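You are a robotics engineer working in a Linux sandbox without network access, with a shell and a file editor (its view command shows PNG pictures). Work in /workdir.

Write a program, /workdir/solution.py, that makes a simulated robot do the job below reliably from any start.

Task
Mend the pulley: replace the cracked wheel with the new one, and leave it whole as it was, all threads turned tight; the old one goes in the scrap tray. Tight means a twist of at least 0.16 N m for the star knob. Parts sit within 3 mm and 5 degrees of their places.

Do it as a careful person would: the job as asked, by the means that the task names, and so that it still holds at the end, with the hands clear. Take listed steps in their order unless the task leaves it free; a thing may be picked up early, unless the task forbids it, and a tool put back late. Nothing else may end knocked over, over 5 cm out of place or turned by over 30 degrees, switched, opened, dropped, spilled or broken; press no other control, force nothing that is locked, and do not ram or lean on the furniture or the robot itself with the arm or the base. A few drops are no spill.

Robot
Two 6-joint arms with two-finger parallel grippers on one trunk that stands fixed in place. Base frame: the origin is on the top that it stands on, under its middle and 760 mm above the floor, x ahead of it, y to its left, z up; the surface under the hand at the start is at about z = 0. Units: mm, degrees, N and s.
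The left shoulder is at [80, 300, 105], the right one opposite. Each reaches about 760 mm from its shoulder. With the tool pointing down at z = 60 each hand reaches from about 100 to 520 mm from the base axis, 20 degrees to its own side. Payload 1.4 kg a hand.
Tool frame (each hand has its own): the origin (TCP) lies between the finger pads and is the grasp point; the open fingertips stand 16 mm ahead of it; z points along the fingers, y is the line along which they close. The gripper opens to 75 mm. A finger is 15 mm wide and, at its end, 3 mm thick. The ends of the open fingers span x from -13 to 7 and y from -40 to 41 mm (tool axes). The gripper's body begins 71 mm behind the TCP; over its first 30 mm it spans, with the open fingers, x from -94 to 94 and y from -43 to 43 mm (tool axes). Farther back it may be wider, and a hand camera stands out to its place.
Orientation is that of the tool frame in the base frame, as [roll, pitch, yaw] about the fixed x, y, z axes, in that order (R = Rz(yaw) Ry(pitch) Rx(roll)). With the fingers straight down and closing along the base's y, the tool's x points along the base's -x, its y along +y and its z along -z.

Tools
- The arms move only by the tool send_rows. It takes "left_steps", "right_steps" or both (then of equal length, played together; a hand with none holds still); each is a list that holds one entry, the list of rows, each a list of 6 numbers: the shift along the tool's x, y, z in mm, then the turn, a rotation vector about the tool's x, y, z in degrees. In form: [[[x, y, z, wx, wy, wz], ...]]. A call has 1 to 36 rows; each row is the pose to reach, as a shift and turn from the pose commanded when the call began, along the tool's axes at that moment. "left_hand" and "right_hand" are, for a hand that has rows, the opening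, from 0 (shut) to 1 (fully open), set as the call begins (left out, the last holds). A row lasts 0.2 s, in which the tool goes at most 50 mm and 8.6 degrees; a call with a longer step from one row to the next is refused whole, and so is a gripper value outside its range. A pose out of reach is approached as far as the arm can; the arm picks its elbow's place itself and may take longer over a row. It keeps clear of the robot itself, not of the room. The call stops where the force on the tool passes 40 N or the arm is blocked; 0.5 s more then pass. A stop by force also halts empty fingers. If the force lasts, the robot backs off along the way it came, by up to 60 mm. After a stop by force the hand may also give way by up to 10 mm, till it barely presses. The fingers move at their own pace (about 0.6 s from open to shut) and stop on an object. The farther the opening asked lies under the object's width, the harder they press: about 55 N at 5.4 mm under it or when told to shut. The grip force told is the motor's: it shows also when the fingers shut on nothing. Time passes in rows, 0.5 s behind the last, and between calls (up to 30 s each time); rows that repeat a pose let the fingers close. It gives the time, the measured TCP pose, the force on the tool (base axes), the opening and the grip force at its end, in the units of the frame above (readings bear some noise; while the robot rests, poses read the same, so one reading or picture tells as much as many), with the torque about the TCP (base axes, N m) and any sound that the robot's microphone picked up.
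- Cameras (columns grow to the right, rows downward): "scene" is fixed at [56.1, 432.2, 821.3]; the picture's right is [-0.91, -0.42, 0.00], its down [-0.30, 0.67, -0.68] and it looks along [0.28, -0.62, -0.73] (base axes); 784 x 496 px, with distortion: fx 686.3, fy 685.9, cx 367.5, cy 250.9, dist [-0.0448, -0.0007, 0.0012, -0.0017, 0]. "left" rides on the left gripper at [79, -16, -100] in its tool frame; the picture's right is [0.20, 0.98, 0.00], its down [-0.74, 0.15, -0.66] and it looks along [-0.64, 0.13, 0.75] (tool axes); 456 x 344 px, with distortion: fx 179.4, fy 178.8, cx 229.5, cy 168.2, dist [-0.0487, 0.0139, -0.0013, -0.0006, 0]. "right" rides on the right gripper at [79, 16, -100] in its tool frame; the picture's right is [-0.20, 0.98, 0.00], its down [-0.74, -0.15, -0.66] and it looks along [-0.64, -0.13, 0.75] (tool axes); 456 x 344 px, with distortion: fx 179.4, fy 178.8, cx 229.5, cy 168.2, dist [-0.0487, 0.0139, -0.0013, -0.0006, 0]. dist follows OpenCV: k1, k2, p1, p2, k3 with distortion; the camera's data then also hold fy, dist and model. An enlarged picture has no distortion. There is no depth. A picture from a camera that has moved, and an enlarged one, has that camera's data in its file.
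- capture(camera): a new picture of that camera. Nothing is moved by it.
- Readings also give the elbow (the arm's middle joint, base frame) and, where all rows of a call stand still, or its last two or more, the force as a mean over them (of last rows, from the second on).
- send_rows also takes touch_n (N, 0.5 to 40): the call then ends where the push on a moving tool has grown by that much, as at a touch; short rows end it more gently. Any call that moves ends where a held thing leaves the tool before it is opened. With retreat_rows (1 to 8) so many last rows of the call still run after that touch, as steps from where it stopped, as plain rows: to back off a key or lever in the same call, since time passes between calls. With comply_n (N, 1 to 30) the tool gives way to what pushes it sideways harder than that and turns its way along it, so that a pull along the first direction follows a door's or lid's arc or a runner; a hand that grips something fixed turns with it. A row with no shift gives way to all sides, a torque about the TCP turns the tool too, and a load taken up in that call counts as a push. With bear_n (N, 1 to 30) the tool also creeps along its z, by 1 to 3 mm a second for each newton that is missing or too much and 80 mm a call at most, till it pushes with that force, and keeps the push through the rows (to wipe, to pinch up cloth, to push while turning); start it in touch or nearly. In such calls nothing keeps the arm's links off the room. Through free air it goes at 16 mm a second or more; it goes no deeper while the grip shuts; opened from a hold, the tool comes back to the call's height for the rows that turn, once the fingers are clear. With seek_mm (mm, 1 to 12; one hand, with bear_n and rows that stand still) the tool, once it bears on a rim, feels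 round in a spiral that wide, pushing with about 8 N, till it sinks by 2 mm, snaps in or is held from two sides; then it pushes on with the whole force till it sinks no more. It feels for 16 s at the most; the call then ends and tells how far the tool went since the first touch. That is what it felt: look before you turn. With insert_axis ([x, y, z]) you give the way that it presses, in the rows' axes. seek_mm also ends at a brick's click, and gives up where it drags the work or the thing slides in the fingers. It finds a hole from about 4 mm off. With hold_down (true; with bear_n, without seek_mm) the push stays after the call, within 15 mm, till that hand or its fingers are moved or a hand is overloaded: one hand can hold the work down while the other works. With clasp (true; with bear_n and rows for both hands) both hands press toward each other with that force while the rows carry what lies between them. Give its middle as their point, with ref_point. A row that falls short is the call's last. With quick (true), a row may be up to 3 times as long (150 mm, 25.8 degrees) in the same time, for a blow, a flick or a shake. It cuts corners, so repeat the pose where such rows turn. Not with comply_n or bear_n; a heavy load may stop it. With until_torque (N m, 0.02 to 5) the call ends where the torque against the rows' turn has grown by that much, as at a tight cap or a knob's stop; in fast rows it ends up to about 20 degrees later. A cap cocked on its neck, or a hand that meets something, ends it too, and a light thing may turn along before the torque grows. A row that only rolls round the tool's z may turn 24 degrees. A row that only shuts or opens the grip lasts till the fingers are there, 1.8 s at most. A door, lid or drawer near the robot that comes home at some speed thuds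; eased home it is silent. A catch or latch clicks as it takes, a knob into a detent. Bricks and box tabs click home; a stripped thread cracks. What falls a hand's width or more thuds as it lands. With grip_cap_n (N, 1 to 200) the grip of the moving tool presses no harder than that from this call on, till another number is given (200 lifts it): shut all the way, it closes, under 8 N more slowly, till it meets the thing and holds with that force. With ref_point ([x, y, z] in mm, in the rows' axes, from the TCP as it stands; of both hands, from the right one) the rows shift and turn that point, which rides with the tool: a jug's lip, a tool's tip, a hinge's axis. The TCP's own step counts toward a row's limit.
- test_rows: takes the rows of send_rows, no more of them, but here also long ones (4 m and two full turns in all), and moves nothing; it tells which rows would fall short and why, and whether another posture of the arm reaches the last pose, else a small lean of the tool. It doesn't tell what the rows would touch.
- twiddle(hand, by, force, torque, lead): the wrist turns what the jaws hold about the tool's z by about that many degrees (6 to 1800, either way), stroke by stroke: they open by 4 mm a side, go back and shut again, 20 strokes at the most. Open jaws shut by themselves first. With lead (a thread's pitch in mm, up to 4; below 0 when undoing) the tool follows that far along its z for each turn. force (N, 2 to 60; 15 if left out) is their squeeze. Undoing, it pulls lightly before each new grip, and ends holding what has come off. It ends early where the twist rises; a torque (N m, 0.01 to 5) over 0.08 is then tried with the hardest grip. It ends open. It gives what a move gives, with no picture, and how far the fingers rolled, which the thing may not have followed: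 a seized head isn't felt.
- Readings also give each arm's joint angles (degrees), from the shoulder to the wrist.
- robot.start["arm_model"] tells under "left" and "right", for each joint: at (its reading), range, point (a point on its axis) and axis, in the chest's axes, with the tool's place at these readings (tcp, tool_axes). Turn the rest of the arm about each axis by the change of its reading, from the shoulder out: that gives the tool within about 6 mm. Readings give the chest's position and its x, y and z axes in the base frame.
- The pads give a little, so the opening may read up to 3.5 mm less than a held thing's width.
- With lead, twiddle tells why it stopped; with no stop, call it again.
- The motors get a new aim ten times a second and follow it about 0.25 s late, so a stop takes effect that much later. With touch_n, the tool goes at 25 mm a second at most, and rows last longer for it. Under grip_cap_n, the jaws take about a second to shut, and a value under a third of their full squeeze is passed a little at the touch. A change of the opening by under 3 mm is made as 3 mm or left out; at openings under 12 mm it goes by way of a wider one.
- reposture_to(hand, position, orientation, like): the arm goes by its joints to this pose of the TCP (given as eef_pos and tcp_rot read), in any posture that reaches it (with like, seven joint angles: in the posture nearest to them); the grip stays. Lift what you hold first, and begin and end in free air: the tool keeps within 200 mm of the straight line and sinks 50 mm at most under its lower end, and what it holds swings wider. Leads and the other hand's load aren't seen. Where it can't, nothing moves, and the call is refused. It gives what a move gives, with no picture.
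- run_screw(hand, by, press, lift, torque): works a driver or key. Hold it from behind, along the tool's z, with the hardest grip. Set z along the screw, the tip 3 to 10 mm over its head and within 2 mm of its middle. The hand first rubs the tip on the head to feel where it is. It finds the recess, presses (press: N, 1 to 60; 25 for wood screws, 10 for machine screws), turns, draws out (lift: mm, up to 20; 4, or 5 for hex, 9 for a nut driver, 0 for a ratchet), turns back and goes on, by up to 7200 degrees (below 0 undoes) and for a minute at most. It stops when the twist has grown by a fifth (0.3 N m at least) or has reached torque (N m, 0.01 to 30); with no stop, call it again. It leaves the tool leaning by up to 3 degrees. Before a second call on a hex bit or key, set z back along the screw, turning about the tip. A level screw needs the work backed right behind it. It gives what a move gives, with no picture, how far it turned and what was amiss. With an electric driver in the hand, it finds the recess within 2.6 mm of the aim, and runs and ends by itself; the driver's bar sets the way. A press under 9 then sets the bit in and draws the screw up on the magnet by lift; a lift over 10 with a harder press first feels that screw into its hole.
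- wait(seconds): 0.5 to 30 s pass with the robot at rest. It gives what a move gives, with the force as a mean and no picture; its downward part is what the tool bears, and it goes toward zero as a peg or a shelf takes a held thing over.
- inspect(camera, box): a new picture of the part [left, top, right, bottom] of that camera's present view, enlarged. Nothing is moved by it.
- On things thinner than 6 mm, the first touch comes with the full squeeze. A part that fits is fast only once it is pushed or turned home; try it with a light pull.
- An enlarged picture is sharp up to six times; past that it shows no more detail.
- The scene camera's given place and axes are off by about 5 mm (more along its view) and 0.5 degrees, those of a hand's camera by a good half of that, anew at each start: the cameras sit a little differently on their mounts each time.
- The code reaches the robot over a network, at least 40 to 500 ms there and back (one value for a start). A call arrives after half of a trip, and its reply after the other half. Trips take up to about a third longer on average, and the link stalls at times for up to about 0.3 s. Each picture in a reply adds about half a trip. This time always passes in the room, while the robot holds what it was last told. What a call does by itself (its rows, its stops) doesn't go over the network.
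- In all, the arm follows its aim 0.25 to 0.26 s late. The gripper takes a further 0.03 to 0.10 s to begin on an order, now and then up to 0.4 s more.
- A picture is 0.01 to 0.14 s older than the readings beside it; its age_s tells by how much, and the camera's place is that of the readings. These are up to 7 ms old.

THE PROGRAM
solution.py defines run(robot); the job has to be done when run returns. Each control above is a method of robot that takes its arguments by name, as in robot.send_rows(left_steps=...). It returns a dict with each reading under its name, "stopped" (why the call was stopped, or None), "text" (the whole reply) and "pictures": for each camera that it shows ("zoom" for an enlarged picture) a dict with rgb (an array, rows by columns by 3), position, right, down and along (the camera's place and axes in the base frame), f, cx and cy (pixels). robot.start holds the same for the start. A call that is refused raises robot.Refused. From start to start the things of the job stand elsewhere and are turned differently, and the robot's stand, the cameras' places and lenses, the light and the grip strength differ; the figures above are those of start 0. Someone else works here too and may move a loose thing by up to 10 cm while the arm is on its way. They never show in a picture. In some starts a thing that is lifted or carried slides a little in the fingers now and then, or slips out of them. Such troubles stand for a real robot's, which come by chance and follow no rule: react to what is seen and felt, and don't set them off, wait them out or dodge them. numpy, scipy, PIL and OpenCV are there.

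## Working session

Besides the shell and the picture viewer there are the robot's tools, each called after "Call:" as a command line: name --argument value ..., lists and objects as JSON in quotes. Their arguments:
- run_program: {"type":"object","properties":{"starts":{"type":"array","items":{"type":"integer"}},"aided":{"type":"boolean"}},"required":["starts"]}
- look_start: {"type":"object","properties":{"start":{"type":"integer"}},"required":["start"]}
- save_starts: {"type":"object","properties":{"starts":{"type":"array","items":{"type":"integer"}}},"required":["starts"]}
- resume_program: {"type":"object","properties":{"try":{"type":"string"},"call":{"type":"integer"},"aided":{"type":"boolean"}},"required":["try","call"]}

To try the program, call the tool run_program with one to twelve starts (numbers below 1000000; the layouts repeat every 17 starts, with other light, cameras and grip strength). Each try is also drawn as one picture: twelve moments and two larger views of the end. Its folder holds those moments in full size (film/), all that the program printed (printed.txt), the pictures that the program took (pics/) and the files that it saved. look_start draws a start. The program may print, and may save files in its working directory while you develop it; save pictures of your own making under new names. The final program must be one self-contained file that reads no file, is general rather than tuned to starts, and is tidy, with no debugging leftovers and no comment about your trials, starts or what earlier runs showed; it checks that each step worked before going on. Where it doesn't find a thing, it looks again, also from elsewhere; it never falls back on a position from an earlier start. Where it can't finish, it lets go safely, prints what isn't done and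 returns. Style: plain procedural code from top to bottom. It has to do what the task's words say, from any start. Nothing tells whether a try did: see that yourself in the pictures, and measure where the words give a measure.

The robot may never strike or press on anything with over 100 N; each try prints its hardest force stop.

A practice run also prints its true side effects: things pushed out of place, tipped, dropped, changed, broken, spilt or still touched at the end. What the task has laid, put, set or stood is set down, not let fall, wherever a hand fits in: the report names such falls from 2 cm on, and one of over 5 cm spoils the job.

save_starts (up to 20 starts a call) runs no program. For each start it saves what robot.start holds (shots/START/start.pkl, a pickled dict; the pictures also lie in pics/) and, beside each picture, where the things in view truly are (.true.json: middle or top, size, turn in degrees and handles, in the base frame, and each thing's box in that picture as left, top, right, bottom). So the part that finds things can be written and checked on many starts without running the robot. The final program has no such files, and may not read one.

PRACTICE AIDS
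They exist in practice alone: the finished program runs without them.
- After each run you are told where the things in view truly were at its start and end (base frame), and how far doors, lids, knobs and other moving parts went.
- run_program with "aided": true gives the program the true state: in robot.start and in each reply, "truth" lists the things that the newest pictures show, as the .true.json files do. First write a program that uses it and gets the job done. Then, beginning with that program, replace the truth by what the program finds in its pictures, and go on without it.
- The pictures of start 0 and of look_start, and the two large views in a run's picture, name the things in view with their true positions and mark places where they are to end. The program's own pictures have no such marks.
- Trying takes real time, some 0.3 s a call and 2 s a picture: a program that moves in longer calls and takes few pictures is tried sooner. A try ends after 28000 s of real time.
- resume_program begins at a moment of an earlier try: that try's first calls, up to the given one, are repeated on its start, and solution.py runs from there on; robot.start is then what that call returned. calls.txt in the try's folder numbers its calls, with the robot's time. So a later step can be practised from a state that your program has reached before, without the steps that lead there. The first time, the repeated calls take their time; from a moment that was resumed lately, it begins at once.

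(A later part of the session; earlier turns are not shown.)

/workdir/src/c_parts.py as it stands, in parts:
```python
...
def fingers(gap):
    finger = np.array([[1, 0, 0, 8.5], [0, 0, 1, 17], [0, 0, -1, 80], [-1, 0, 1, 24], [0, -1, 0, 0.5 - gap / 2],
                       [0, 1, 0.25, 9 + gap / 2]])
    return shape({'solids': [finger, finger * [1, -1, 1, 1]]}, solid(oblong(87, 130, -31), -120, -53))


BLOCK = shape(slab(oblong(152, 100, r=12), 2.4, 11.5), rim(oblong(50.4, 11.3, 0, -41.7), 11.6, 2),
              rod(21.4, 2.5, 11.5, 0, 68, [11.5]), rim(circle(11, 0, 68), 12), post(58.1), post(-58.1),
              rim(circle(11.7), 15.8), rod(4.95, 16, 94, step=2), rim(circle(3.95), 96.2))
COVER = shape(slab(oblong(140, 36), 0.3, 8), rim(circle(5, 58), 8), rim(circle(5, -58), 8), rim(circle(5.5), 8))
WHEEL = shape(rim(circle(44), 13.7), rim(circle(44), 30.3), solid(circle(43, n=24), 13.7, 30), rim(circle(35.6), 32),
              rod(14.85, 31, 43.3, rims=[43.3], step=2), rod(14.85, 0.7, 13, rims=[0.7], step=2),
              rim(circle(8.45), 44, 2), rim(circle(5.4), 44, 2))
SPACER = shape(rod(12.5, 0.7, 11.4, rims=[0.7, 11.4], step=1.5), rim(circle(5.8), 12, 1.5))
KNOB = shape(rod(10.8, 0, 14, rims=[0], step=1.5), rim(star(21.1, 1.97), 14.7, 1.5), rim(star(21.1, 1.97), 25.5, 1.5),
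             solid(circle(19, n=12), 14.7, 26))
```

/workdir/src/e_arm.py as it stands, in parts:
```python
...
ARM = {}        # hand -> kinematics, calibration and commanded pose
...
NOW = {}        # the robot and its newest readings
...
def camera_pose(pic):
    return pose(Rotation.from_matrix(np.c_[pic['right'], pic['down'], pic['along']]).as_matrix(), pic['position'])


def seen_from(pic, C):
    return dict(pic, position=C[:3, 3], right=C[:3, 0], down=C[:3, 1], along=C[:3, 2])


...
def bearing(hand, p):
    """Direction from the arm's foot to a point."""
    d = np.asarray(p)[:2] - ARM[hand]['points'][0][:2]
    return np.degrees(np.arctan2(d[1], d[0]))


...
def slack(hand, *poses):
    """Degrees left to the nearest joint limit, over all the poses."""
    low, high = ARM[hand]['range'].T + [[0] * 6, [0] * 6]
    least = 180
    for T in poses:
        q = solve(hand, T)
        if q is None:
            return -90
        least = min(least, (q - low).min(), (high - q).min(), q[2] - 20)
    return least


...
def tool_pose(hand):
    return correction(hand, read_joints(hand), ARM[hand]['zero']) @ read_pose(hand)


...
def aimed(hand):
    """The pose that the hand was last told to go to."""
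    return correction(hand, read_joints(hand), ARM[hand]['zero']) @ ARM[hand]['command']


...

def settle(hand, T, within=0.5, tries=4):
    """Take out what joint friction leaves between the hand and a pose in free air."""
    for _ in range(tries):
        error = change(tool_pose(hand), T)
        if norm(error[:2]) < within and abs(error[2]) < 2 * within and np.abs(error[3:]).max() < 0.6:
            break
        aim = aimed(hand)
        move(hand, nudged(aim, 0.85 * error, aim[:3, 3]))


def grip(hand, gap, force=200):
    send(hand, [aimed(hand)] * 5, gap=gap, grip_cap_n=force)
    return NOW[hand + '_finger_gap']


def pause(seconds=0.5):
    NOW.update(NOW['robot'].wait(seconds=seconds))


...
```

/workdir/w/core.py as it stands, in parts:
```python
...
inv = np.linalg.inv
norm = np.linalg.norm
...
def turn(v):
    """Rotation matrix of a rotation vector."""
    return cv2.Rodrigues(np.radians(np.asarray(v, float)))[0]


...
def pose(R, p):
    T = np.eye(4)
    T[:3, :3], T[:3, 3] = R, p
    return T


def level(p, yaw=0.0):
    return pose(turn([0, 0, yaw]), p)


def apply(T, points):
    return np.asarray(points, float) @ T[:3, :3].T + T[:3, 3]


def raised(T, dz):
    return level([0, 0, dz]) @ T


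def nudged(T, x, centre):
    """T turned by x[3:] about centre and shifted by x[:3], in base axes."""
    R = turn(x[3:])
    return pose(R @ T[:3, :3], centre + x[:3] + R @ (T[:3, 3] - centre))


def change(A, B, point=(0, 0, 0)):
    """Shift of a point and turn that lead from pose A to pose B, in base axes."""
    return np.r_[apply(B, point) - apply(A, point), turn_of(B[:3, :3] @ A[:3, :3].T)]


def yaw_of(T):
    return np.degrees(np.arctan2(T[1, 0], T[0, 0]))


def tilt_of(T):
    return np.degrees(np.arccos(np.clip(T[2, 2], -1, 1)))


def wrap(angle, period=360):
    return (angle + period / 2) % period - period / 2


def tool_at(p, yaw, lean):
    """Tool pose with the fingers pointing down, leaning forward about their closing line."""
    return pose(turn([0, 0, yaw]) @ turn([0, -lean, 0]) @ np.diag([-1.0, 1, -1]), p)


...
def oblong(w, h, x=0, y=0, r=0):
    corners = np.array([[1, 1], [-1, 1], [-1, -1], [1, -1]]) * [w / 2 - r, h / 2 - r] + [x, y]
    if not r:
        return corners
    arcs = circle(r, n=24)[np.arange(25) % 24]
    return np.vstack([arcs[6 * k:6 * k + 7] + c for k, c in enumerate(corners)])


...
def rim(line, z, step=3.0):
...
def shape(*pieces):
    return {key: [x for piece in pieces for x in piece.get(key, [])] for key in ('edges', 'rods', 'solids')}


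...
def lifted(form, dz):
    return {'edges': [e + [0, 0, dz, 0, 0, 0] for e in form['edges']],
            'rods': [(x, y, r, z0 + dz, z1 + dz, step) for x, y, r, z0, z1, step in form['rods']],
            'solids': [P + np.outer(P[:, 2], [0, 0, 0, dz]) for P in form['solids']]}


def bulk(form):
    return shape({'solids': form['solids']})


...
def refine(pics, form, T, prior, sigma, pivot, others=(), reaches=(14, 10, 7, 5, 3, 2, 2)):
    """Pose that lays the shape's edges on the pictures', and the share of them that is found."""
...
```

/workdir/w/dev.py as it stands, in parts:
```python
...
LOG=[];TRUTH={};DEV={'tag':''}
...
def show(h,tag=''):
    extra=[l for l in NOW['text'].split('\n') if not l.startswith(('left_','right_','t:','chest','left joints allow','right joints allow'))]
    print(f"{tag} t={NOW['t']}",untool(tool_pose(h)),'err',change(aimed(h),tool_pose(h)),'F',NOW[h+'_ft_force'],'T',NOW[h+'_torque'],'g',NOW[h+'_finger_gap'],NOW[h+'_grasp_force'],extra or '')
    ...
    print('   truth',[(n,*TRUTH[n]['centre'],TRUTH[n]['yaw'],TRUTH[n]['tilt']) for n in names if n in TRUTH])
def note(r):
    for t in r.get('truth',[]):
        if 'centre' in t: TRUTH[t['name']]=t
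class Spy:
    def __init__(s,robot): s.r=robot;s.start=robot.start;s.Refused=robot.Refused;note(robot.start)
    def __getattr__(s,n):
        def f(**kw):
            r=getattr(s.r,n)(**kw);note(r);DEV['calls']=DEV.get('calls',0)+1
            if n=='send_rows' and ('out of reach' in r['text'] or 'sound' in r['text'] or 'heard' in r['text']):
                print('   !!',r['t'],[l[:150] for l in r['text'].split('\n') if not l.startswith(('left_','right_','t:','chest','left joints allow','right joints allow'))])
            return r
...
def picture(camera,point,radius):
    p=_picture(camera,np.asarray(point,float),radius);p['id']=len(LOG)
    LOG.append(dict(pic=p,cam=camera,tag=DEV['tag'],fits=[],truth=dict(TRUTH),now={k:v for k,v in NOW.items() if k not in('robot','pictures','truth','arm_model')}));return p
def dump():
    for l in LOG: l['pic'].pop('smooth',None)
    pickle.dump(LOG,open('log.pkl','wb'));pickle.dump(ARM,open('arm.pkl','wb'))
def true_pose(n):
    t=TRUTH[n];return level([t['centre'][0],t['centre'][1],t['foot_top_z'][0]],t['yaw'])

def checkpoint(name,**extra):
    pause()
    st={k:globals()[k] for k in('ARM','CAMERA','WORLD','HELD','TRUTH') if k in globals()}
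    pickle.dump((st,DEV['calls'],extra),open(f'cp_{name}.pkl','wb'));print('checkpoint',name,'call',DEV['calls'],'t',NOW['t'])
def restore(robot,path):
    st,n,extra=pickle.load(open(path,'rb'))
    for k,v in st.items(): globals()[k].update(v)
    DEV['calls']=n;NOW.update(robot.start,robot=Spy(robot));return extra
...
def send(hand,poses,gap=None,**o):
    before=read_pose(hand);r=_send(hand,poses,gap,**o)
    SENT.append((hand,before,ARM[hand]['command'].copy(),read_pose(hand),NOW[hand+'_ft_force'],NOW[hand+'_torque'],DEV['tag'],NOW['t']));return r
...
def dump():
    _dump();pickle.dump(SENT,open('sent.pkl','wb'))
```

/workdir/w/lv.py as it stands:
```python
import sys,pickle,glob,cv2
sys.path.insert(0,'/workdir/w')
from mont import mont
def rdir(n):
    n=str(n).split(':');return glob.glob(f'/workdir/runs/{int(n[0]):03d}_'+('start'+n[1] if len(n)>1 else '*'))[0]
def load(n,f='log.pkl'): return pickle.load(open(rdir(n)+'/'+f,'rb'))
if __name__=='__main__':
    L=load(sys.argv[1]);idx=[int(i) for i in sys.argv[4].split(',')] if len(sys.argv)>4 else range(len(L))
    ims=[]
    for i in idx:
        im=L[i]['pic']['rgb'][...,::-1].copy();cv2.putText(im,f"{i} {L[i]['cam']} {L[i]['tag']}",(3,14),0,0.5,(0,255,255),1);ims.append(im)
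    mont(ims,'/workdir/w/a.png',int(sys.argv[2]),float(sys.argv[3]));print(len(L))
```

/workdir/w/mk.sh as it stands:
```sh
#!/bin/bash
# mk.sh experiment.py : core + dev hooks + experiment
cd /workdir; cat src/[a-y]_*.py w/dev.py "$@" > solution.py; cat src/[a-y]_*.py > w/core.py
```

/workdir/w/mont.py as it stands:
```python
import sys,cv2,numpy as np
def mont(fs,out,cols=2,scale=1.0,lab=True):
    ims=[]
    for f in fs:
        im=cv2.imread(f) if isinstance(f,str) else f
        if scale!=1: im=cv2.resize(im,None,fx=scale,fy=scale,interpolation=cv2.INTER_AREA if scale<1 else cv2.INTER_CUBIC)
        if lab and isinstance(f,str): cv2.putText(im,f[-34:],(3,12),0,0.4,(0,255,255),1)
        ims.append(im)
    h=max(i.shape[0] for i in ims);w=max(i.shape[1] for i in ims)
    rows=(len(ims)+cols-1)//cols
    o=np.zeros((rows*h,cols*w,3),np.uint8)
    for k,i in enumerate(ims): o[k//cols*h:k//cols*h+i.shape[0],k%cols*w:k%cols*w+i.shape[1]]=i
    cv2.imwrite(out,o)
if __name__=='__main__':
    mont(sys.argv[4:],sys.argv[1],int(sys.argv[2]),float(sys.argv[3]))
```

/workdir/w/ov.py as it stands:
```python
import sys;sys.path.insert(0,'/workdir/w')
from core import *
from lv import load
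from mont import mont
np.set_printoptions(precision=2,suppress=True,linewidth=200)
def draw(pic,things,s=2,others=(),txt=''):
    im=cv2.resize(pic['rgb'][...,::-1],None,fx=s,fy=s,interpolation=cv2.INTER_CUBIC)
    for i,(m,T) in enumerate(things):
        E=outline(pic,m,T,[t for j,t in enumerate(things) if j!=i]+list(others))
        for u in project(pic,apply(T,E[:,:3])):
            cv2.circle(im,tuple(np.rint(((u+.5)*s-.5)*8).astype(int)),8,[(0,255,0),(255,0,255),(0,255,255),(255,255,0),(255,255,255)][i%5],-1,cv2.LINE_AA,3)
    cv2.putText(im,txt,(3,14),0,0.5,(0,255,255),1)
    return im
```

View /workdir/w/a.png

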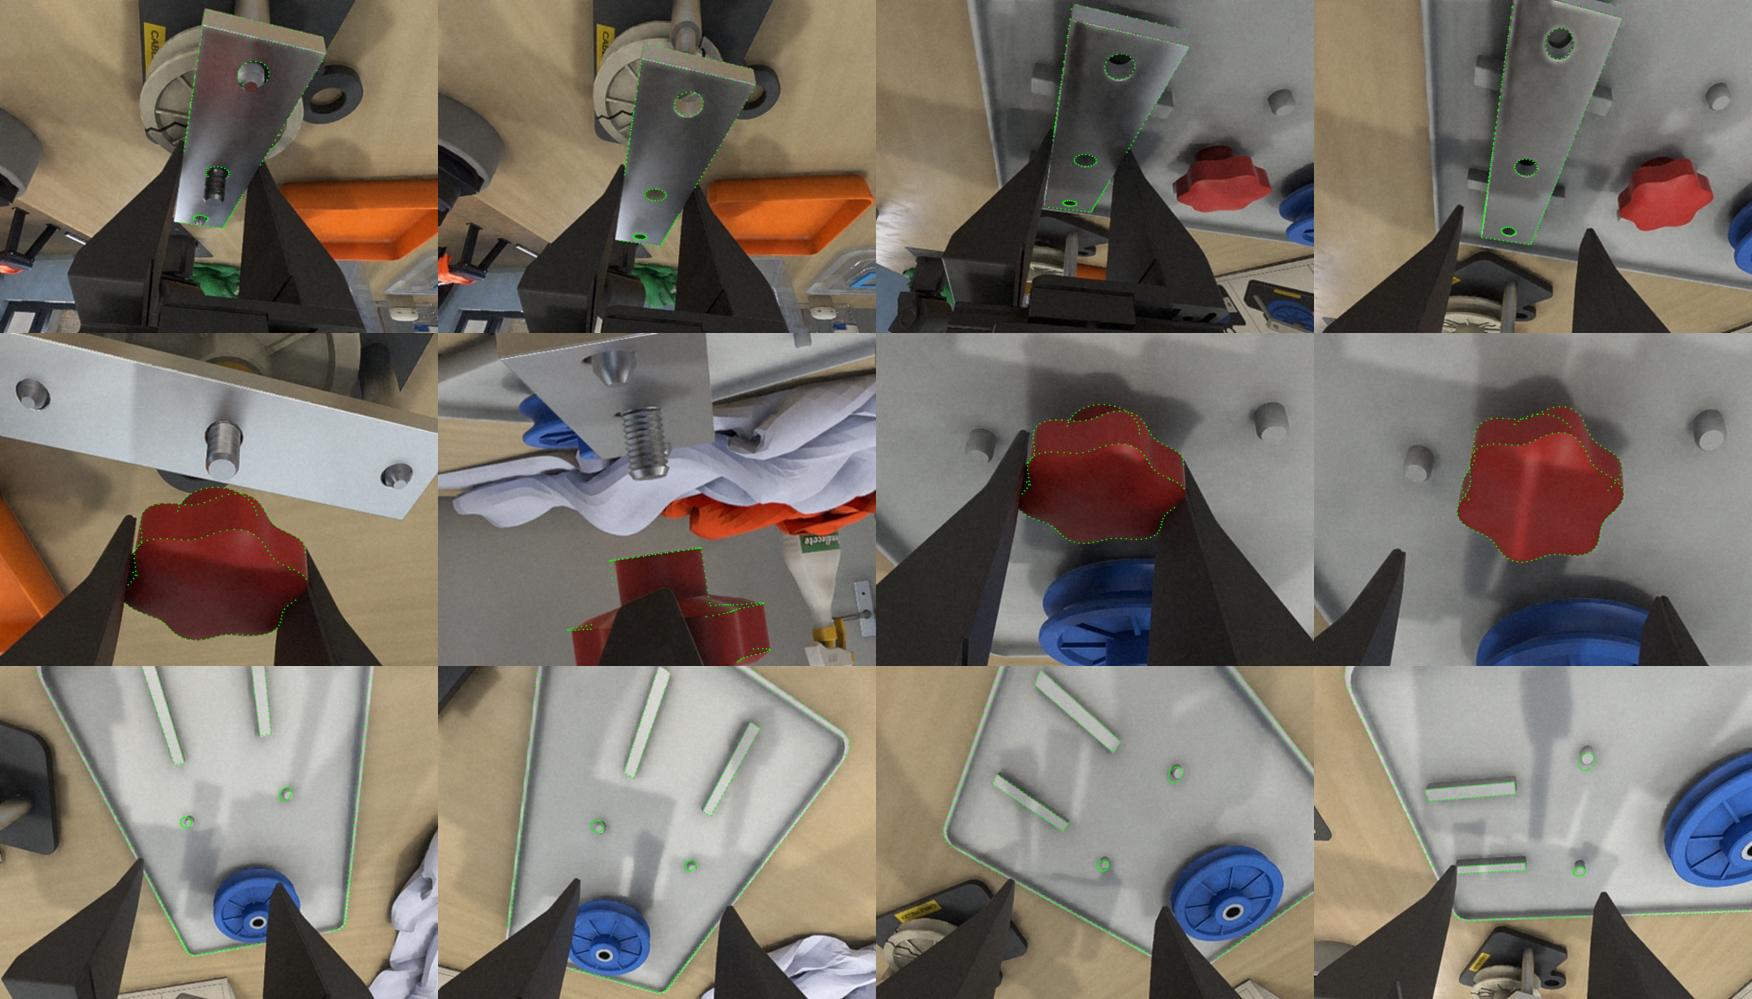

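```bash
cd /workdir && cat >> src/c_parts.py <<'EOF'
PARTS_TRAY = shape(rim(oblong(200, 300, r=10), 14, 6), rim(oblong(195, 295, r=7), 14.4, 6),
                   rim(oblong(7.5, 59.5, 32, -100), 14), rim(oblong(7.5, 59.5, -32, -100), 14))
SCRAP_TRAY = shape(rim(oblong(170, 170, r=12), 33, 5), rim(oblong(164, 164, r=9), 34, 5))

# middle: height of its middle; radius: room it takes; period: degrees after which it looks the same (0: round);
# seat: height of its underside on the axle; tip: height of the fingertips on it; width: between the fingers
THING = {
    'block': dict(form=BLOCK, middle=50, radius=90, period=360),
    'parts tray': dict(form=PARTS_TRAY, middle=14, radius=170, period=360),
    'scrap tray': dict(form=SCRAP_TRAY, middle=34, radius=115, period=90),
    'old wheel': dict(form=WHEEL, middle=22, radius=45, period=0, seat=16, tip=35.5, width=29.5),
    'new wheel': dict(form=WHEEL, middle=22, radius=45, period=0, seat=16, tip=35.5, width=29.5),
    'spacer': dict(form=SPACER, middle=6, radius=13, period=0, seat=60, tip=3.5, width=25),
    'cover': dict(form=COVER, middle=4, radius=72, period=180, seat=72, tip=-3, width=36),
    'knob': dict(form=KNOB, middle=14, radius=23, period=60, seat=81, tip=9, width=43)}
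AXLE_TOP, THREAD_TOP, PITCH = 96, 90, 1.5
TIP = np.array([1.0, 0, 16])        # the point between the fingertips that goes on a part's axis
EOF
sed -i 's/COVER = shape(slab(oblong(140, 36), 0.3, 8), rim(circle(5, 58), 8), rim(circle(5, -58), 8), rim(circle(5.5), 8))/COVER = shape(slab(oblong(140, 35.7), 0.2, 8), rim(circle(4.8, 58.2), 8), rim(circle(4.8, -58.2), 8), rim(circle(5.7), 8))/' src/c_parts.py
cat > src/f_see.py <<'EOF'


# ---------------------------------------------------------------- keeping track of the things

PLACE = {}      # thing that stands free -> its pose
SEATED = {}     # part on the axle -> its height there
HELD = {}       # part in a hand -> (hand, its pose in the tool frame)


def where(name):
    if name in HELD:
        return tool_pose(HELD[name][0]) @ HELD[name][1]
    if name in SEATED:
        return PLACE['block'] @ level([0, 0, SEATED[name]])
    return PLACE[name]


def note(name, record, value):
    for other in (PLACE, SEATED, HELD):
        other.pop(name, None)
    record[name] = value


def middle_of(name, T):
    return apply(T, [0, 0, THING[name]['middle']])


def form_of(name):
    if name != 'block':
        return THING[name]['form']
    return shape(BLOCK, *[lifted(bulk(KNOB) if part == 'knob' else THING[part]['form'], z) for part, z in SEATED.items()])


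def in_the_way(name):
    """Shapes and poses of all that may hide a thing."""
    others = [other for other in (*PLACE, *HELD) if other != name and not (other == 'block' and name in SEATED)]
    return ([(form_of(other), where(other)) for other in others]
            + [(fingers(NOW[hand + '_finger_gap']), tool_pose(hand)) for hand in ARM])


def measure(pic, name, guess, sigma, span=10):
    """Pose of a thing that a picture shows near a guess, or None."""
    turns = {60: range(-30, 30, 10), 0: [0]}.get(THING[name]['period'], [-5, 0, 5])
    T, share = fit(pic, form_of(name), guess, sigma, [0, 0, THING[name]['middle']], span, turns, in_the_way(name))
    return T if share > 0.55 else None


def sight(hand, name, sigma=(20, 20, 4, 1.5, 1.5, 60), span=15):
    """Pose of a thing in a new picture of the place where it should be, or None."""
    guess = where(name)
    pic = picture(hand, middle_of(name, guess), 1.1 * THING[name]['radius'] + span)
    return measure(pic, name, guess, sigma, span)
EOF
cat > src/g_hand.py <<'EOF'


# ---------------------------------------------------------------- handling

def gripping(p, yaw, lean):
    """Tool pose with the fingertips round a point."""
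    return tool_at(p, yaw, lean) @ level(-TIP)


def spun(T, centre, angle):
    return nudged(T, np.r_[0, 0, 0, 0, 0, angle], centre)


def push(hand):
    """Upward force on the hand."""
    return NOW[hand + '_ft_force'][2]


def steer(hand, T, point=TIP, down=None):
    """Move the aim by what still lies between the hand and a pose, but no further down than given."""
    error = change(tool_pose(hand), T, point) * 0.8
    if down is not None:
        error[2] = -down
    aim = aimed(hand)
    move(hand, nudged(aim, error, apply(aim, point)), mm=5)


def close_in(hand, T, point=TIP, within=0.6):
    """Come down on a pose in free air, taking out on the way what the soft joints leave."""
    for _ in range(10):
        error = change(tool_pose(hand), T, point)
        if norm(error[:2]) < within and abs(error[2]) < 1 and norm(error[3:]) < 1.2:
            return
        steer(hand, T, point, min(-error[2], max(4, -0.6 * error[2])))


def lower(hand, distance, firm=5):
    """Lower the hand till it bears on something, which should be after that distance. Returns by how much it
    stopped short of there, or None if it met nothing."""
    goal, free = tool_pose(hand)[2, 3] - distance, [push(hand)]
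    while (left := tool_pose(hand)[2, 3] - goal) > -12:
        step = np.clip(min(left - 4, distance - left - 3), 2, 7)
        stopped = move(hand, raised(aimed(hand), -step), mm=3)
        left, force = tool_pose(hand)[2, 3] - goal, push(hand) - np.median(free[-3:])
        if stopped or force > (firm if left < 3 else 11):
            return left
        if force < 2.5:
            free.append(push(hand))
    return None


def draw_up(hand, distance):
    """Lift the hand; goes back down and returns False if what it holds will not come."""
    start, free, gone = aimed(hand), min(push(hand), 0), 0
    while gone < distance:
        gone = min(distance, gone + np.clip(gone, 3, 15))
        if move(hand, raised(start, gone), mm=4) or push(hand) < free - 8:
            move(hand, start, mm=4)
            return False
    return True


def watch(name):
    """Measure a held part and the block against each other, with both hands' cameras."""
    hand, guess = HELD[name][0], where(name)
    centre = PLACE['block'][:3, 3] + [0, 0, 75]
    pics = []
    for camera in sorted(ARM, key=lambda other: other != hand):
        pic = picture(camera, centre, 85)
        B = measure(pic, 'block', PLACE['block'], [10, 10, 10, 2, 2, 4])
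        if B is None and camera == hand:
            return False
        if camera == hand:
            PLACE['block'] = B
            pic = picture(hand, middle_of(name, guess), THING[name]['radius'] + 18)
            guess = measure(pic, name, guess, [5, 5, 5, 6, 6, 30])
            if guess is None:
                return False
            pics.append(pic)
        elif B is not None:
            pics.append(seen_from(pic, PLACE['block'] @ inv(B) @ camera_pose(pic)))
    T, share = refine(pics, THING[name]['form'], guess, guess, [5, 5, 5, 6, 6, 30], [0, 0, THING[name]['middle']],
                      in_the_way(name), (5, 3, 2, 2))
    HELD[name] = hand, inv(tool_pose(hand)) @ (T if share > 0.55 else guess)
    return True


def over_axle(name, height):
    """Pose of the hand that puts its part square over the axle, with its underside at that height."""
    relative = inv(PLACE['block']) @ where(name)
    relative = pose(turn(np.degrees(np.cross(relative[:3, 2], [0, 0, 1]))), [0, 0, 0]) @ relative
    yaw = 180 * round(yaw_of(relative) / 180) if name == 'cover' else yaw_of(relative)
    return PLACE['block'] @ level([0, 0, height], yaw) @ inv(HELD[name][1])
EOF
python3 - <<'EOF'
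s=open('/workdir/src/e_arm.py').read()
i=s.index('def settle(');j=s.index('def grip(')
s=s[:i]+s[j:]
s=s.replace("ARM[hand]['range'].T + [[0] * 6, [0] * 6]","ARM[hand]['range'].T")
open('/workdir/src/e_arm.py','w').write(s)
s=open('/workdir/w/dev.py').read()
s=s.replace('def note(r)','def note_truth(r)').replace(';note(robot.start)',';note_truth(robot.start)').replace(';note(r);',';note_truth(r);')
s=s.replace("('ARM','CAMERA','WORLD','HELD','TRUTH')","('ARM','CAMERA','PLACE','SEATED','HELD','TRUTH')")
s+='''
_fit=fit
def fit(pic,form,guess,sigma,pivot,span,turns=(0,),others=()):
    T,q=_fit(pic,form,guess,sigma,pivot,span,turns,others)
    n=[k for k,v in THING.items() if v['form'] is form];n=n[0] if n else 'block'
    if 'id' in pic: LOG[pic['id']]['fits'].append((n,T,q,guess,dict(SEATED)))
    print(f"     fit #{pic.get('id')} {pic.get('hand','scene')} {n} {q:.2f}",T[:3,3],f'yaw {yaw_of(T):.1f} tilt {tilt_of(T):.1f} d',change(guess,T,pivot))
    return T,q
'''
open('/workdir/w/dev.py','w').write(s)
EOF
cat > w/e3.py <<'EOF'
_move=move
def move(h,*a,**k):
    r=_move(h,*a,**k)
    if DEV.get('v'): show(h,'   m')
    return r
def watch_pose():
    A=PLACE['block'][:3,3];way=bearing('right',A)
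    return tool_at(np.r_[A[:2],190]-turn([0,0,way])@[150,0,0],way,40)
def fetch(name,yaw=None):
    h='left';t=THING[name];DEV['tag']=name;p=where(name)[:3,3]
    yaw=bearing(h,p) if yaw is None else yaw
    move(h,gripping(np.r_[p[:2],130],yaw,20),gap=t['width']+22);move(h,gripping(p+[0,0,2*t['middle']+25],yaw,20));pause()
    T=PLACE[name]=sight(h,name)
    if name=='cover': yaw+=wrap(yaw_of(T)-yaw,180)
    G=gripping(apply(T,[0,0,t['tip']]),yaw,20)
    close_in(h,G,within=1);show(h,'at '+name);grip(h,0,30);show(h,'gripped')
    note(name,HELD,(h,inv(tool_pose(h))@T))
    move(h,raised(aimed(h),30),mm=6)
    U=sight(h,name,[5,5,5,6,6,30],10);HELD[name]=h,inv(tool_pose(h))@U
    move(h,raised(aimed(h),80))
def put(name,yaw=None):
    h='left';t=THING[name];A=PLACE['block'][:3,3]
    yaw=bearing(h,A) if yaw is None else yaw
    move(h,gripping(np.r_[A[:2],AXLE_TOP+22+t['tip']],yaw,20))
    move(h,over_axle(name,AXLE_TOP+12));pause()
    for k in range(2):
        b=where(name);print('watch',watch(name),change(b,where(name)));R=inv(PLACE['block'])@where(name);print('   rel',R[:3,3],R[:2,2]*57.3,yaw_of(R))
        DEV['v']=k==0 and name=='new wheel'
        if k==0: close_in(h,over_axle(name,AXLE_TOP+2),HELD[name][1][:3,3])
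    DEV['v']=1
    r=lower(h,R[2,3]-(THREAD_TOP if name=='knob' else t['seat']));DEV['v']=0;print('lower',r)
    if r is None or r>3: raise SystemError
    if name=='knob': return
    move(h,raised(aimed(h),1));grip(h,t['width']+20);note(name,SEATED,t['seat']);move(h,raised(aimed(h),115-t['seat']),mm=10);sight(h,'block');sight(h,name,[3,3,3,2,2,3])
def run(robot):
    e=restore(robot,'/workdir/runs/010_start6/cp_bare.pkl');h='left'
    try:
        note_truth(NOW);PLACE['block']=e['B']
        for n,tn in [('new wheel',)*2,('spacer','brass spacer'),('cover','pulley cover'),('knob','star knob')]: PLACE[n]=level([-4,4,-1.5])@true_pose(tn)
        print(slack('right',watch_pose()));move('right',watch_pose(),gap=75)
        fetch('new wheel');put('new wheel');fetch('spacer');put('spacer');fetch('cover',-84);put('cover',yaw_of(PLACE['block']));fetch('knob');put('knob')
        move('right',level([-30,-90,0])@watch_pose())
        checkpoint('knob')
        A=PLACE['block'][:3,3];G=aimed(h);way=bearing(h,A);DEV['tag']='screw'
        send(h,[spun(G,A,a) for a in range(6,61,6)]+[spun(G,A,60)]*2);show(h,'back')
        send(h,[raised(spun(G,A,60-a),-a/240) for a in range(6,121,6)]+[raised(spun(G,A,-60),-.5)]*2,until_torque=.2);show(h,'first')
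        note('knob',SEATED,89.5)
        for k in range(20):
            grip(h,58);move(h,gripping(A+[0,0,SEATED['knob']+9],way+60,20),degrees=8)
            if k%4==0 or SEATED['knob']<82.6:
                PLACE['block']=sight(h,'block');K=sight(h,'knob',[.3,.3,4,.3,.3,60],5);R=inv(PLACE['block'])@K;print('knob',k,R[:3,3],yaw_of(R));SEATED['knob']=R[2,3]
            if SEATED['knob']<81.9: break
            grip(h,0,15);G=aimed(h)
            r=send(h,[raised(spun(G,A,-a),-a/240) for a in range(8,121,8)]+[raised(spun(G,A,-120),-.5)]*2,until_torque=.2);show(h,f'stroke {k}');SEATED['knob']-=.5
            if r: break
        checkpoint('near')
    finally: dump()
EOF
w/mk.sh w/e3.py; python3 -c "import solution"
```

```text
(no output)
```

Call:
resume_program --try "010_start6" --call 333 --aided true

```text
start 6: the program crashed; ended at 712 s after 57 calls; force stops 0; side effects: none; picture: runs/011_start6/film.png
truly, at the start (base frame, mm): pulley block middle [247.0, -2.0, 48.0], turned -118.0 degrees; new wheel middle [396.0, 235.0, 26.0], turned -84.0 degrees; pulley cover middle [230.0, 7.0, 76.0], turned -118.0 degrees; star knob middle [230.0, 7.0, 95.0], turned -118.0 degrees; cracked wheel middle [230.0, 7.0, 38.0], turned -118.0 degrees; scrap tray top [319.0, -229.0, 4.0], turned -98.0 degrees; table box left latch middle [287.0, -377.0, 119.0], turned to 148.0 degrees (shut 0.0, open 150.0); left pulley parts tray middle [321.0, 227.0, 8.0], turned -84.0 degrees; scrap tray middle [319.0, -229.0, 17.0], turned -98.0 degrees; tee shirt middle [486.0, 510.0, 22.0], its own corners (two of the hem, then the upper outer ends) [[741.0, 396.0, 3.0], [740.0, 559.0, 9.0], [396.0, 605.0, 35.0], [385.0, 403.0, 46.0]], the middle of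 its top edge [265.0, 514.0, 8.0], 34% lying open; storage box middle [290.0, -550.0, 80.0], turned -89.0 degrees; table box carry handle middle [537.0, -540.0, 18.0], turned to -0.0 degrees (shut 0.0, open 92.0); box lid middle [550.0, -540.0, 7.0], turned -92.0 degrees; cable pulley leaflet middle [665.0, -14.0, 133.0], turned -85.0 degrees; green t-shirt middle [63.0, -530.0, 30.0], its own corners (two of the hem, then the upper outer ends) [[-14.0, -509.0, 2.0], [52.0, -559.0, 5.0], [51.0, -616.0, 1.0], [8.0, -441.0, 1.0]], the middle of its top edge [162.0, -555.0, 9.0], 18% lying open; shorts middle [489.0, 709.0, 10.0], its own corners (two of the hem, then the upper outer ends) [[227.0, 806.0, 2.0], [277.0, 575.0, 2.0], [742.0, 638.0, 14.0], [687.0, 836.0, 2.0]], the middle of its top edge [722.0, 720.0, 6.0], 49% lying open
truly, at the end (base frame, mm): pulley block middle [248.0, -2.0, 48.0], turned -118.0 degrees; new wheel middle [230.0, 8.0, 38.0], turned -133.0 degrees; brass spacer middle [341.0, 166.0, 10.0], turned -73.0 degrees; pulley cover middle [223.0, 215.0, 18.0], turned -83.0 degrees; star knob middle [298.0, 223.0, 18.0], turned 69.0 degrees; cracked wheel middle [316.0, -233.0, 26.0], turned -164.0 degrees; scrap tray top [319.0, -229.0, 4.0], turned -98.0 degrees; left pulley parts tray middle [321.0, 227.0, 8.0], turned -84.0 degrees; scrap tray middle [319.0, -229.0, 17.0], turned -98.0 degrees; table box left latch middle [287.0, -377.0, 119.0], turned to 148.0 degrees (shut 0.0, open 150.0); cable pulley leaflet middle [665.0, -14.0, 133.0], turned -85.0 degrees; tee shirt middle [486.0, 510.0, 22.0], its own corners (two of the hem, then the upper outer ends) [[741.0, 396.0, 3.0], [740.0, 559.0, 9.0], [396.0, 605.0, 35.0], [385.0,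 403.0, 46.0]], the middle of its top edge [265.0, 514.0, 8.0], 34% lying open; green t-shirt middle [63.0, -530.0, 30.0], its own corners (two of the hem, then the upper outer ends) [[-14.0, -509.0, 2.0], [52.0, -559.0, 5.0], [51.0, -616.0, 1.0], [8.0, -441.0, 1.0]], the middle of its top edge [162.0, -555.0, 9.0], 18% lying open
truly, parts that move: table box left latch turns from 0 (shut) to 150 (open) degrees: 148 at the start, 148 to 148 on the way, 148 at the end; table box carry handle turns from 0 (shut) to 92 (open) degrees: -0 at the start, -0 to -0 on the way, -0 at the end
  0.2  0.2] F [-0.6, -0.2, -0.4] T [0.02, -0.02, -0.02] g 28.2 29.2 
   m t=688.1 [226.1  13.1 106.6 -59.1  19.5  -0.9] err [-0.1  0.3  2.6 -0.1  0.2  0.2] F [1.1, 0.0, 0.1] T [0.01, -0.02, -0.01] g 28.2 29.2 
   m t=689.7 [226.3  13.2  99.4 -59.   19.4  -1. ] err [-0.   0.3  2.4 -0.1  0.3  0.3] F [-0.7, -0.7, 0.4] T [0.0, 0.03, -0.02] g 28.2 29.1 
   m t=691.3 [226.2  13.2  92.2 -59.   19.4  -1. ] err [-0.1  0.3  2.3 -0.1  0.3  0.3] F [0.0, 0.0, -0.8] T [0.0, 0.01, -0.01] g 28.2 28.9 
   m t=692.9 [225.7  13.5  85.4 -59.   19.6  -1. ] err [-0.7  0.5  2.5 -0.2  0.2  0.3] F [0.1, -0.4, -0.4] T [0.0, 0.0, 0.01] g 28.2 29.1 
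   m t=694.5 [226.2  13.7  78.2 -58.9  19.6  -1.1] err [-0.2  0.7  2.4 -0.3  0.3  0.3] F [-0.7, -1.8, -0.1] T [-0.01, 0.0, 0.01] g 28.2 29.0 
   m t=696.1 [226.   13.3  71.6 -59.   19.4  -1.1] err [-0.5  0.2  2.8 -0.1  0.4  0.2] F [-0.4, 1.0, 0.1] T [0.04, 0.0, 0.02] g 28.2 28.8 
   m t=697.3 [225.5  13.2  68.9 -59.   19.5  -1.1] err [-1.   0.2  2.1 -0.2  0.3  0.2] F [0.5, -1.2, -0.6] T [0.0, -0.02, -0.02] g 28.2 29.9 
   m t=698.5 [225.8  13.8  66.9 -58.9  19.6  -1.1] err [-0.8  0.7  2.2 -0.3  0.3  0.3] F [0.1, -0.9, 0.5] T [0.05, -0.02, -0.01] g 28.2 28.8 
   m t=699.7 [225.3  13.5  66.5 -59.   19.6  -1.1] err [-1.3  0.4  3.8 -0.3  0.3  0.2] F [-0.2, -0.4, 8.6] T [0.01, -0.05, 0.0] g 28.2 29.2 
lower -0.06882095232029428
     fit #8 left block 0.94 [228.2   8.6   0.1] yaw -117.6 tilt 0.3 d [-0.   0.4 -0.5 -0.  -0.4 -0.1]
     fit #9 left old wheel 0.84 [228.2   9.   17.1] yaw -117.7 tilt 1.1 d [-0.2  1.   0.4 -0.7 -0.8 -0.2]
     fit #10 left spacer 0.48 [337.7 170.5   1.9] yaw -82.2 tilt 0.9 d [ 0.8  0.5 -0.6  0.3  0.8 -9.2]
Traceback (most recent call last):
  File "solution.py", line 747, in run
    fetch('new wheel');put('new wheel');fetch('spacer');put('spacer');fetch('cover',-84);put('cover',yaw_of(PLACE['block']));fetch('knob');put('knob')
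                                        ~~~~~^^^^^^^^^^
  File "solution.py", line 721, in fetch
    G=gripping(apply(T,[0,0,t['tip']]),yaw,20)
               ~~~~~^^^^^^^^^^^^^^^^^^
  File "solution.py", line 33, in apply
    return np.asarray(points, float) @ T[:3, :3].T + T[:3, 3]
                                       ~^^^^^^^^
TypeError: 'NoneType' object is not subscriptable
```

```bash
cd /workdir; cat runs/011_start6/printed.txt | cut -c1-190
```

```text
29.246973446025464
     fit #0 left old wheel 0.95 [392.5 240.4   2.6] yaw -81.2 tilt 0.9 d [ 0.2  1.3  0.1  0.3 -0.9  2.8]
at new wheel t=649.2 [387.3 240.9  52.8 -10.3  19.9  -0.1] err [-4.7  0.9  0.5 -0.6  1.   0.9] F [-1.1, -1.1, 1.1] T [0.0, 0.02, 0.03] g 51.8 0.0 
gripped t=651.7 [387.9 241.3  52.2 -10.5  20.1  -0.1] err [-4.   1.4  0.1 -0.6  0.8  0.7] F [0.6, -1.0, 5.3] T [0.07, 0.04, 0.03] g 28.2 28.8 
     fit #1 left old wheel 0.99 [393.3 240.7  29.5] yaw -81.2 tilt 1.1 d [-0.4  0.5 -0.1  0.  -0.1  0.2]
     fit #2 left block 0.92 [228.3   8.1  -0. ] yaw -117.5 tilt 0.3 d [ 0.2 -1.  -0.  -0.2  0.2  0.2]
     fit #3 left old wheel 0.97 [226.1  11.1 109.2] yaw -129.8 tilt 0.4 d [-0.3  0.2  0.   0.  -0.  -0.1]
     fit #4 right block 0.89 [229.6   6.6   2.5] yaw -118.3 tilt 0.7 d [ 1.7 -1.9  2.5  0.3  0.5 -0.9]
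watch True [ 0.1 -0.4 -0.5  0.   0.  10.5]
   rel [ -0.9  -2.9 108.7] [0.3 0.3] -1.6919599115189772
   m t=664.3 [227.3  12.9 153.  -58.6  19.1  -0.8] err [-0.8  2.   1.6  0.4  0.3  0.6] F [-0.3, -0.2, 0.4] T [0.02, 0.04, 0.01] g 28.2 29.0 
   m t=665.5 [227.4  12.4 148.9 -58.6  19.1  -0.8] err [-0.4  2.2  1.6  0.6  0.4  0.9] F [0.4, 0.7, -1.8] T [0.06, 0.01, -0.03] g 28.2 29.5 
   m t=666.7 [226.7  12.2 146.3 -58.7  19.1  -1. ] err [-0.6  2.4 -0.3  0.6  0.6  1. ] F [1.0, -2.2, -0.3] T [0.05, -0.01, 0.02] g 28.2 29.5 
   m t=667.9 [226.6  11.2 147.2 -58.8  19.3  -1. ] err [-0.8  1.6 -1.4  0.6  0.6  1.1] F [0.1, 0.0, -3.1] T [-0.02, 0.01, 0.03] g 28.2 29.3 
   m t=669.1 [227.3  11.  148.6 -58.8  19.5  -1. ] err [-0.3  0.8 -1.1  0.3  0.6  1.2] F [0.1, -0.8, -1.8] T [0.01, 0.01, 0.03] g 28.2 29.3 
   m t=670.3 [227.8  11.4 149.1 -59.3  19.5  -0.8] err [ 0.5  0.4 -0.2  0.2  0.4  0.9] F [0.3, -1.4, -2.3] T [-0.01, 0.0, 0.02] g 28.2 29.0 
   m t=671.5 [226.9  11.2 148.8 -59.5  19.4  -0.8] err [ 0.3 -0.3  0.3  0.1  0.3  0.4] F [0.9, -0.4, -0.7] T [0.02, -0.03, -0.01] g 28.2 28.8 
   m t=672.7 [227.8  11.6 148.7 -59.2  19.5  -0.8] err [ 1.2 -0.5  0.8 -0.   0.2  0.3] F [0.9, -1.3, -0.9] T [0.02, 0.01, 0.01] g 28.2 29.1 
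   m t=673.9 [226.8  12.  148.3 -59.3  19.5  -0.9] err [ 0.9 -0.4  0.8 -0.2  0.2 -0. ] F [1.9, -1.7, 0.7] T [-0.05, -0.06, 0.01] g 28.2 29.3 
     fit #5 left block 0.95 [227.9   8.2   0.6] yaw -117.5 tilt 0.3 d [-0.3  0.1  0.6 -0.   0.  -0. ]
     fit #6 left old wheel 0.98 [228.    8.9  98.9] yaw -119.9 tilt 0.3 d [-0.5  0.6  0.8  0.1  0.  -0.4]
     fit #7 right block 0.89 [229.5   6.4   2.6] yaw -118.4 tilt 0.7 d [ 2.  -2.1  2.   0.4  0.5 -0.9]
watch True [-0.2  0.2  0.3  0.6  0.3  4.8]
   rel [ 0.   0.  97.8] [0.3 0.4] 2.820162402239624
   m t=676.2 [226.6  12.8 146.4 -59.2  19.3  -0.9] err [0.6 0.4 1.  0.  0.3 0.1] F [0.5, -1.7, 0.2] T [0.02, -0.04, 0.03] g 28.2 28.8 
   m t=677.4 [226.2  12.9 144.4 -59.2  19.3  -0.9] err [0.3 0.5 1.  0.  0.3 0.1] F [0.2, -2.4, 0.5] T [0.03, -0.02, -0.03] g 28.2 29.6 
   m t=678.6 [226.1  12.6 142.2 -59.2  19.3  -0.9] err [0.2 0.1 0.8 0.  0.3 0.1] F [1.9, -2.9, -1.4] T [0.01, 0.0, -0.01] g 28.2 28.9 
   m t=680.0 [226.   12.7 139.2 -59.2  19.2  -0.9] err [0.1 0.2 0.9 0.1 0.3 0.1] F [1.2, -2.5, -0.8] T [0.03, 0.01, 0.0] g 28.2 29.4 
   m t=681.6 [226.   12.7 132.6 -59.2  19.2  -0.9] err [0.1 0.2 0.4 0.1 0.3 0.1] F [1.9, -2.4, -0.1] T [0.0, -0.01, -0.04] g 28.2 29.2 
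   m t=683.3 [225.5  13.2 130.2 -59.2  19.7  -0.9] err [-0.5  0.6  5.  -0.3  0.1  0.1] F [0.2, 0.8, 9.0] T [0.04, -0.03, -0.01] g 28.2 29.2 
   m t=684.9 [226.   13.1 121.6 -59.1  19.7  -0.9] err [-0.2  0.4  3.5 -0.3  0.1  0.2] F [0.1, 0.1, -0.2] T [0.01, -0.02, -0.01] g 28.2 29.1 
   m t=686.5 [226.3  13.1 114.1 -59.1  19.5  -0.9] err [ 0.1  0.3  3.  -0.1  0.2  0.2] F [-0.6, -0.2, -0.4] T [0.02, -0.02, -0.02] g 28.2 29.2 
   m t=688.1 [226.1  13.1 106.6 -59.1  19.5  -0.9] err [-0.1  0.3  2.6 -0.1  0.2  0.2] F [1.1, 0.0, 0.1] T [0.01, -0.02, -0.01] g 28.2 29.2 
   m t=689.7 [226.3  13.2  99.4 -59.   19.4  -1. ] err [-0.   0.3  2.4 -0.1  0.3  0.3] F [-0.7, -0.7, 0.4] T [0.0, 0.03, -0.02] g 28.2 29.1 
   m t=691.3 [226.2  13.2  92.2 -59.   19.4  -1. ] err [-0.1  0.3  2.3 -0.1  0.3  0.3] F [0.0, 0.0, -0.8] T [0.0, 0.01, -0.01] g 28.2 28.9 
   m t=692.9 [225.7  13.5  85.4 -59.   19.6  -1. ] err [-0.7  0.5  2.5 -0.2  0.2  0.3] F [0.1, -0.4, -0.4] T [0.0, 0.0, 0.01] g 28.2 29.1 
   m t=694.5 [226.2  13.7  78.2 -58.9  19.6  -1.1] err [-0.2  0.7  2.4 -0.3  0.3  0.3] F [-0.7, -1.8, -0.1] T [-0.01, 0.0, 0.01] g 28.2 29.0 
   m t=696.1 [226.   13.3  71.6 -59.   19.4  -1.1] err [-0.5  0.2  2.8 -0.1  0.4  0.2] F [-0.4, 1.0, 0.1] T [0.04, 0.0, 0.02] g 28.2 28.8 
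   m t=697.3 [225.5  13.2  68.9 -59.   19.5  -1.1] err [-1.   0.2  2.1 -0.2  0.3  0.2] F [0.5, -1.2, -0.6] T [0.0, -0.02, -0.02] g 28.2 29.9 
   m t=698.5 [225.8  13.8  66.9 -58.9  19.6  -1.1] err [-0.8  0.7  2.2 -0.3  0.3  0.3] F [0.1, -0.9, 0.5] T [0.05, -0.02, -0.01] g 28.2 28.8 
   m t=699.7 [225.3  13.5  66.5 -59.   19.6  -1.1] err [-1.3  0.4  3.8 -0.3  0.3  0.2] F [-0.2, -0.4, 8.6] T [0.01, -0.05, 0.0] g 28.2 29.2 
lower -0.06882095232029428
     fit #8 left block 0.94 [228.2   8.6   0.1] yaw -117.6 tilt 0.3 d [-0.   0.4 -0.5 -0.  -0.4 -0.1]
     fit #9 left old wheel 0.84 [228.2   9.   17.1] yaw -117.7 tilt 1.1 d [-0.2  1.   0.4 -0.7 -0.8 -0.2]
     fit #10 left spacer 0.48 [337.7 170.5   1.9] yaw -82.2 tilt 0.9 d [ 0.8  0.5 -0.6  0.3  0.8 -9.2]
Traceback (most recent call last):
  File "solution.py", line 747, in run
    fetch('new wheel');put('new wheel');fetch('spacer');put('spacer');fetch('cover',-84);put('cover',yaw_of(PLACE['block']));fetch('knob');put('knob')
                                        ~~~~~^^^^^^^^^^
  File "solution.py", line 721, in fetch
    G=gripping(apply(T,[0,0,t['tip']]),yaw,20)
               ~~~~~^^^^^^^^^^^^^^^^^^
  File "solution.py", line 33, in apply
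    return np.asarray(points, float) @ T[:3, :3].T + T[:3, 3]
                                       ~^^^^^^^^
TypeError: 'NoneType' object is not subscriptable
```

```bash
cd /workdir && cat > w/fv.py <<'EOF'
# fv.py RUN cols scale idx,.. : logged fits drawn on their pictures
from ov import *
import core
L=load(sys.argv[1]);ims=[]
for i in [int(i) for i in sys.argv[4].split(',')]:
    l=L[i];pic=l['pic'];th=[];txt=f"{i} {l['cam']} "
    for n,T,q,g,S in l['fits']:
        core.SEATED.clear();core.SEATED.update(S);th.append((form_of(n),T));txt+=f'{n} {q:.2f} '
    o=[(fingers(l['now'][l['cam']+'_finger_gap']),pic['tool'])] if 'tool' in pic else []
    ims.append(draw(pic,th,2 if pic['rgb'].shape[1]<500 else 1,o,txt))
mont(ims,'/workdir/w/a.png',int(sys.argv[2]),float(sys.argv[3]))
EOF
cd w; python3 fv.py 11 3 .6 2,3,4,6,9,10
```

```text
(no output)
```

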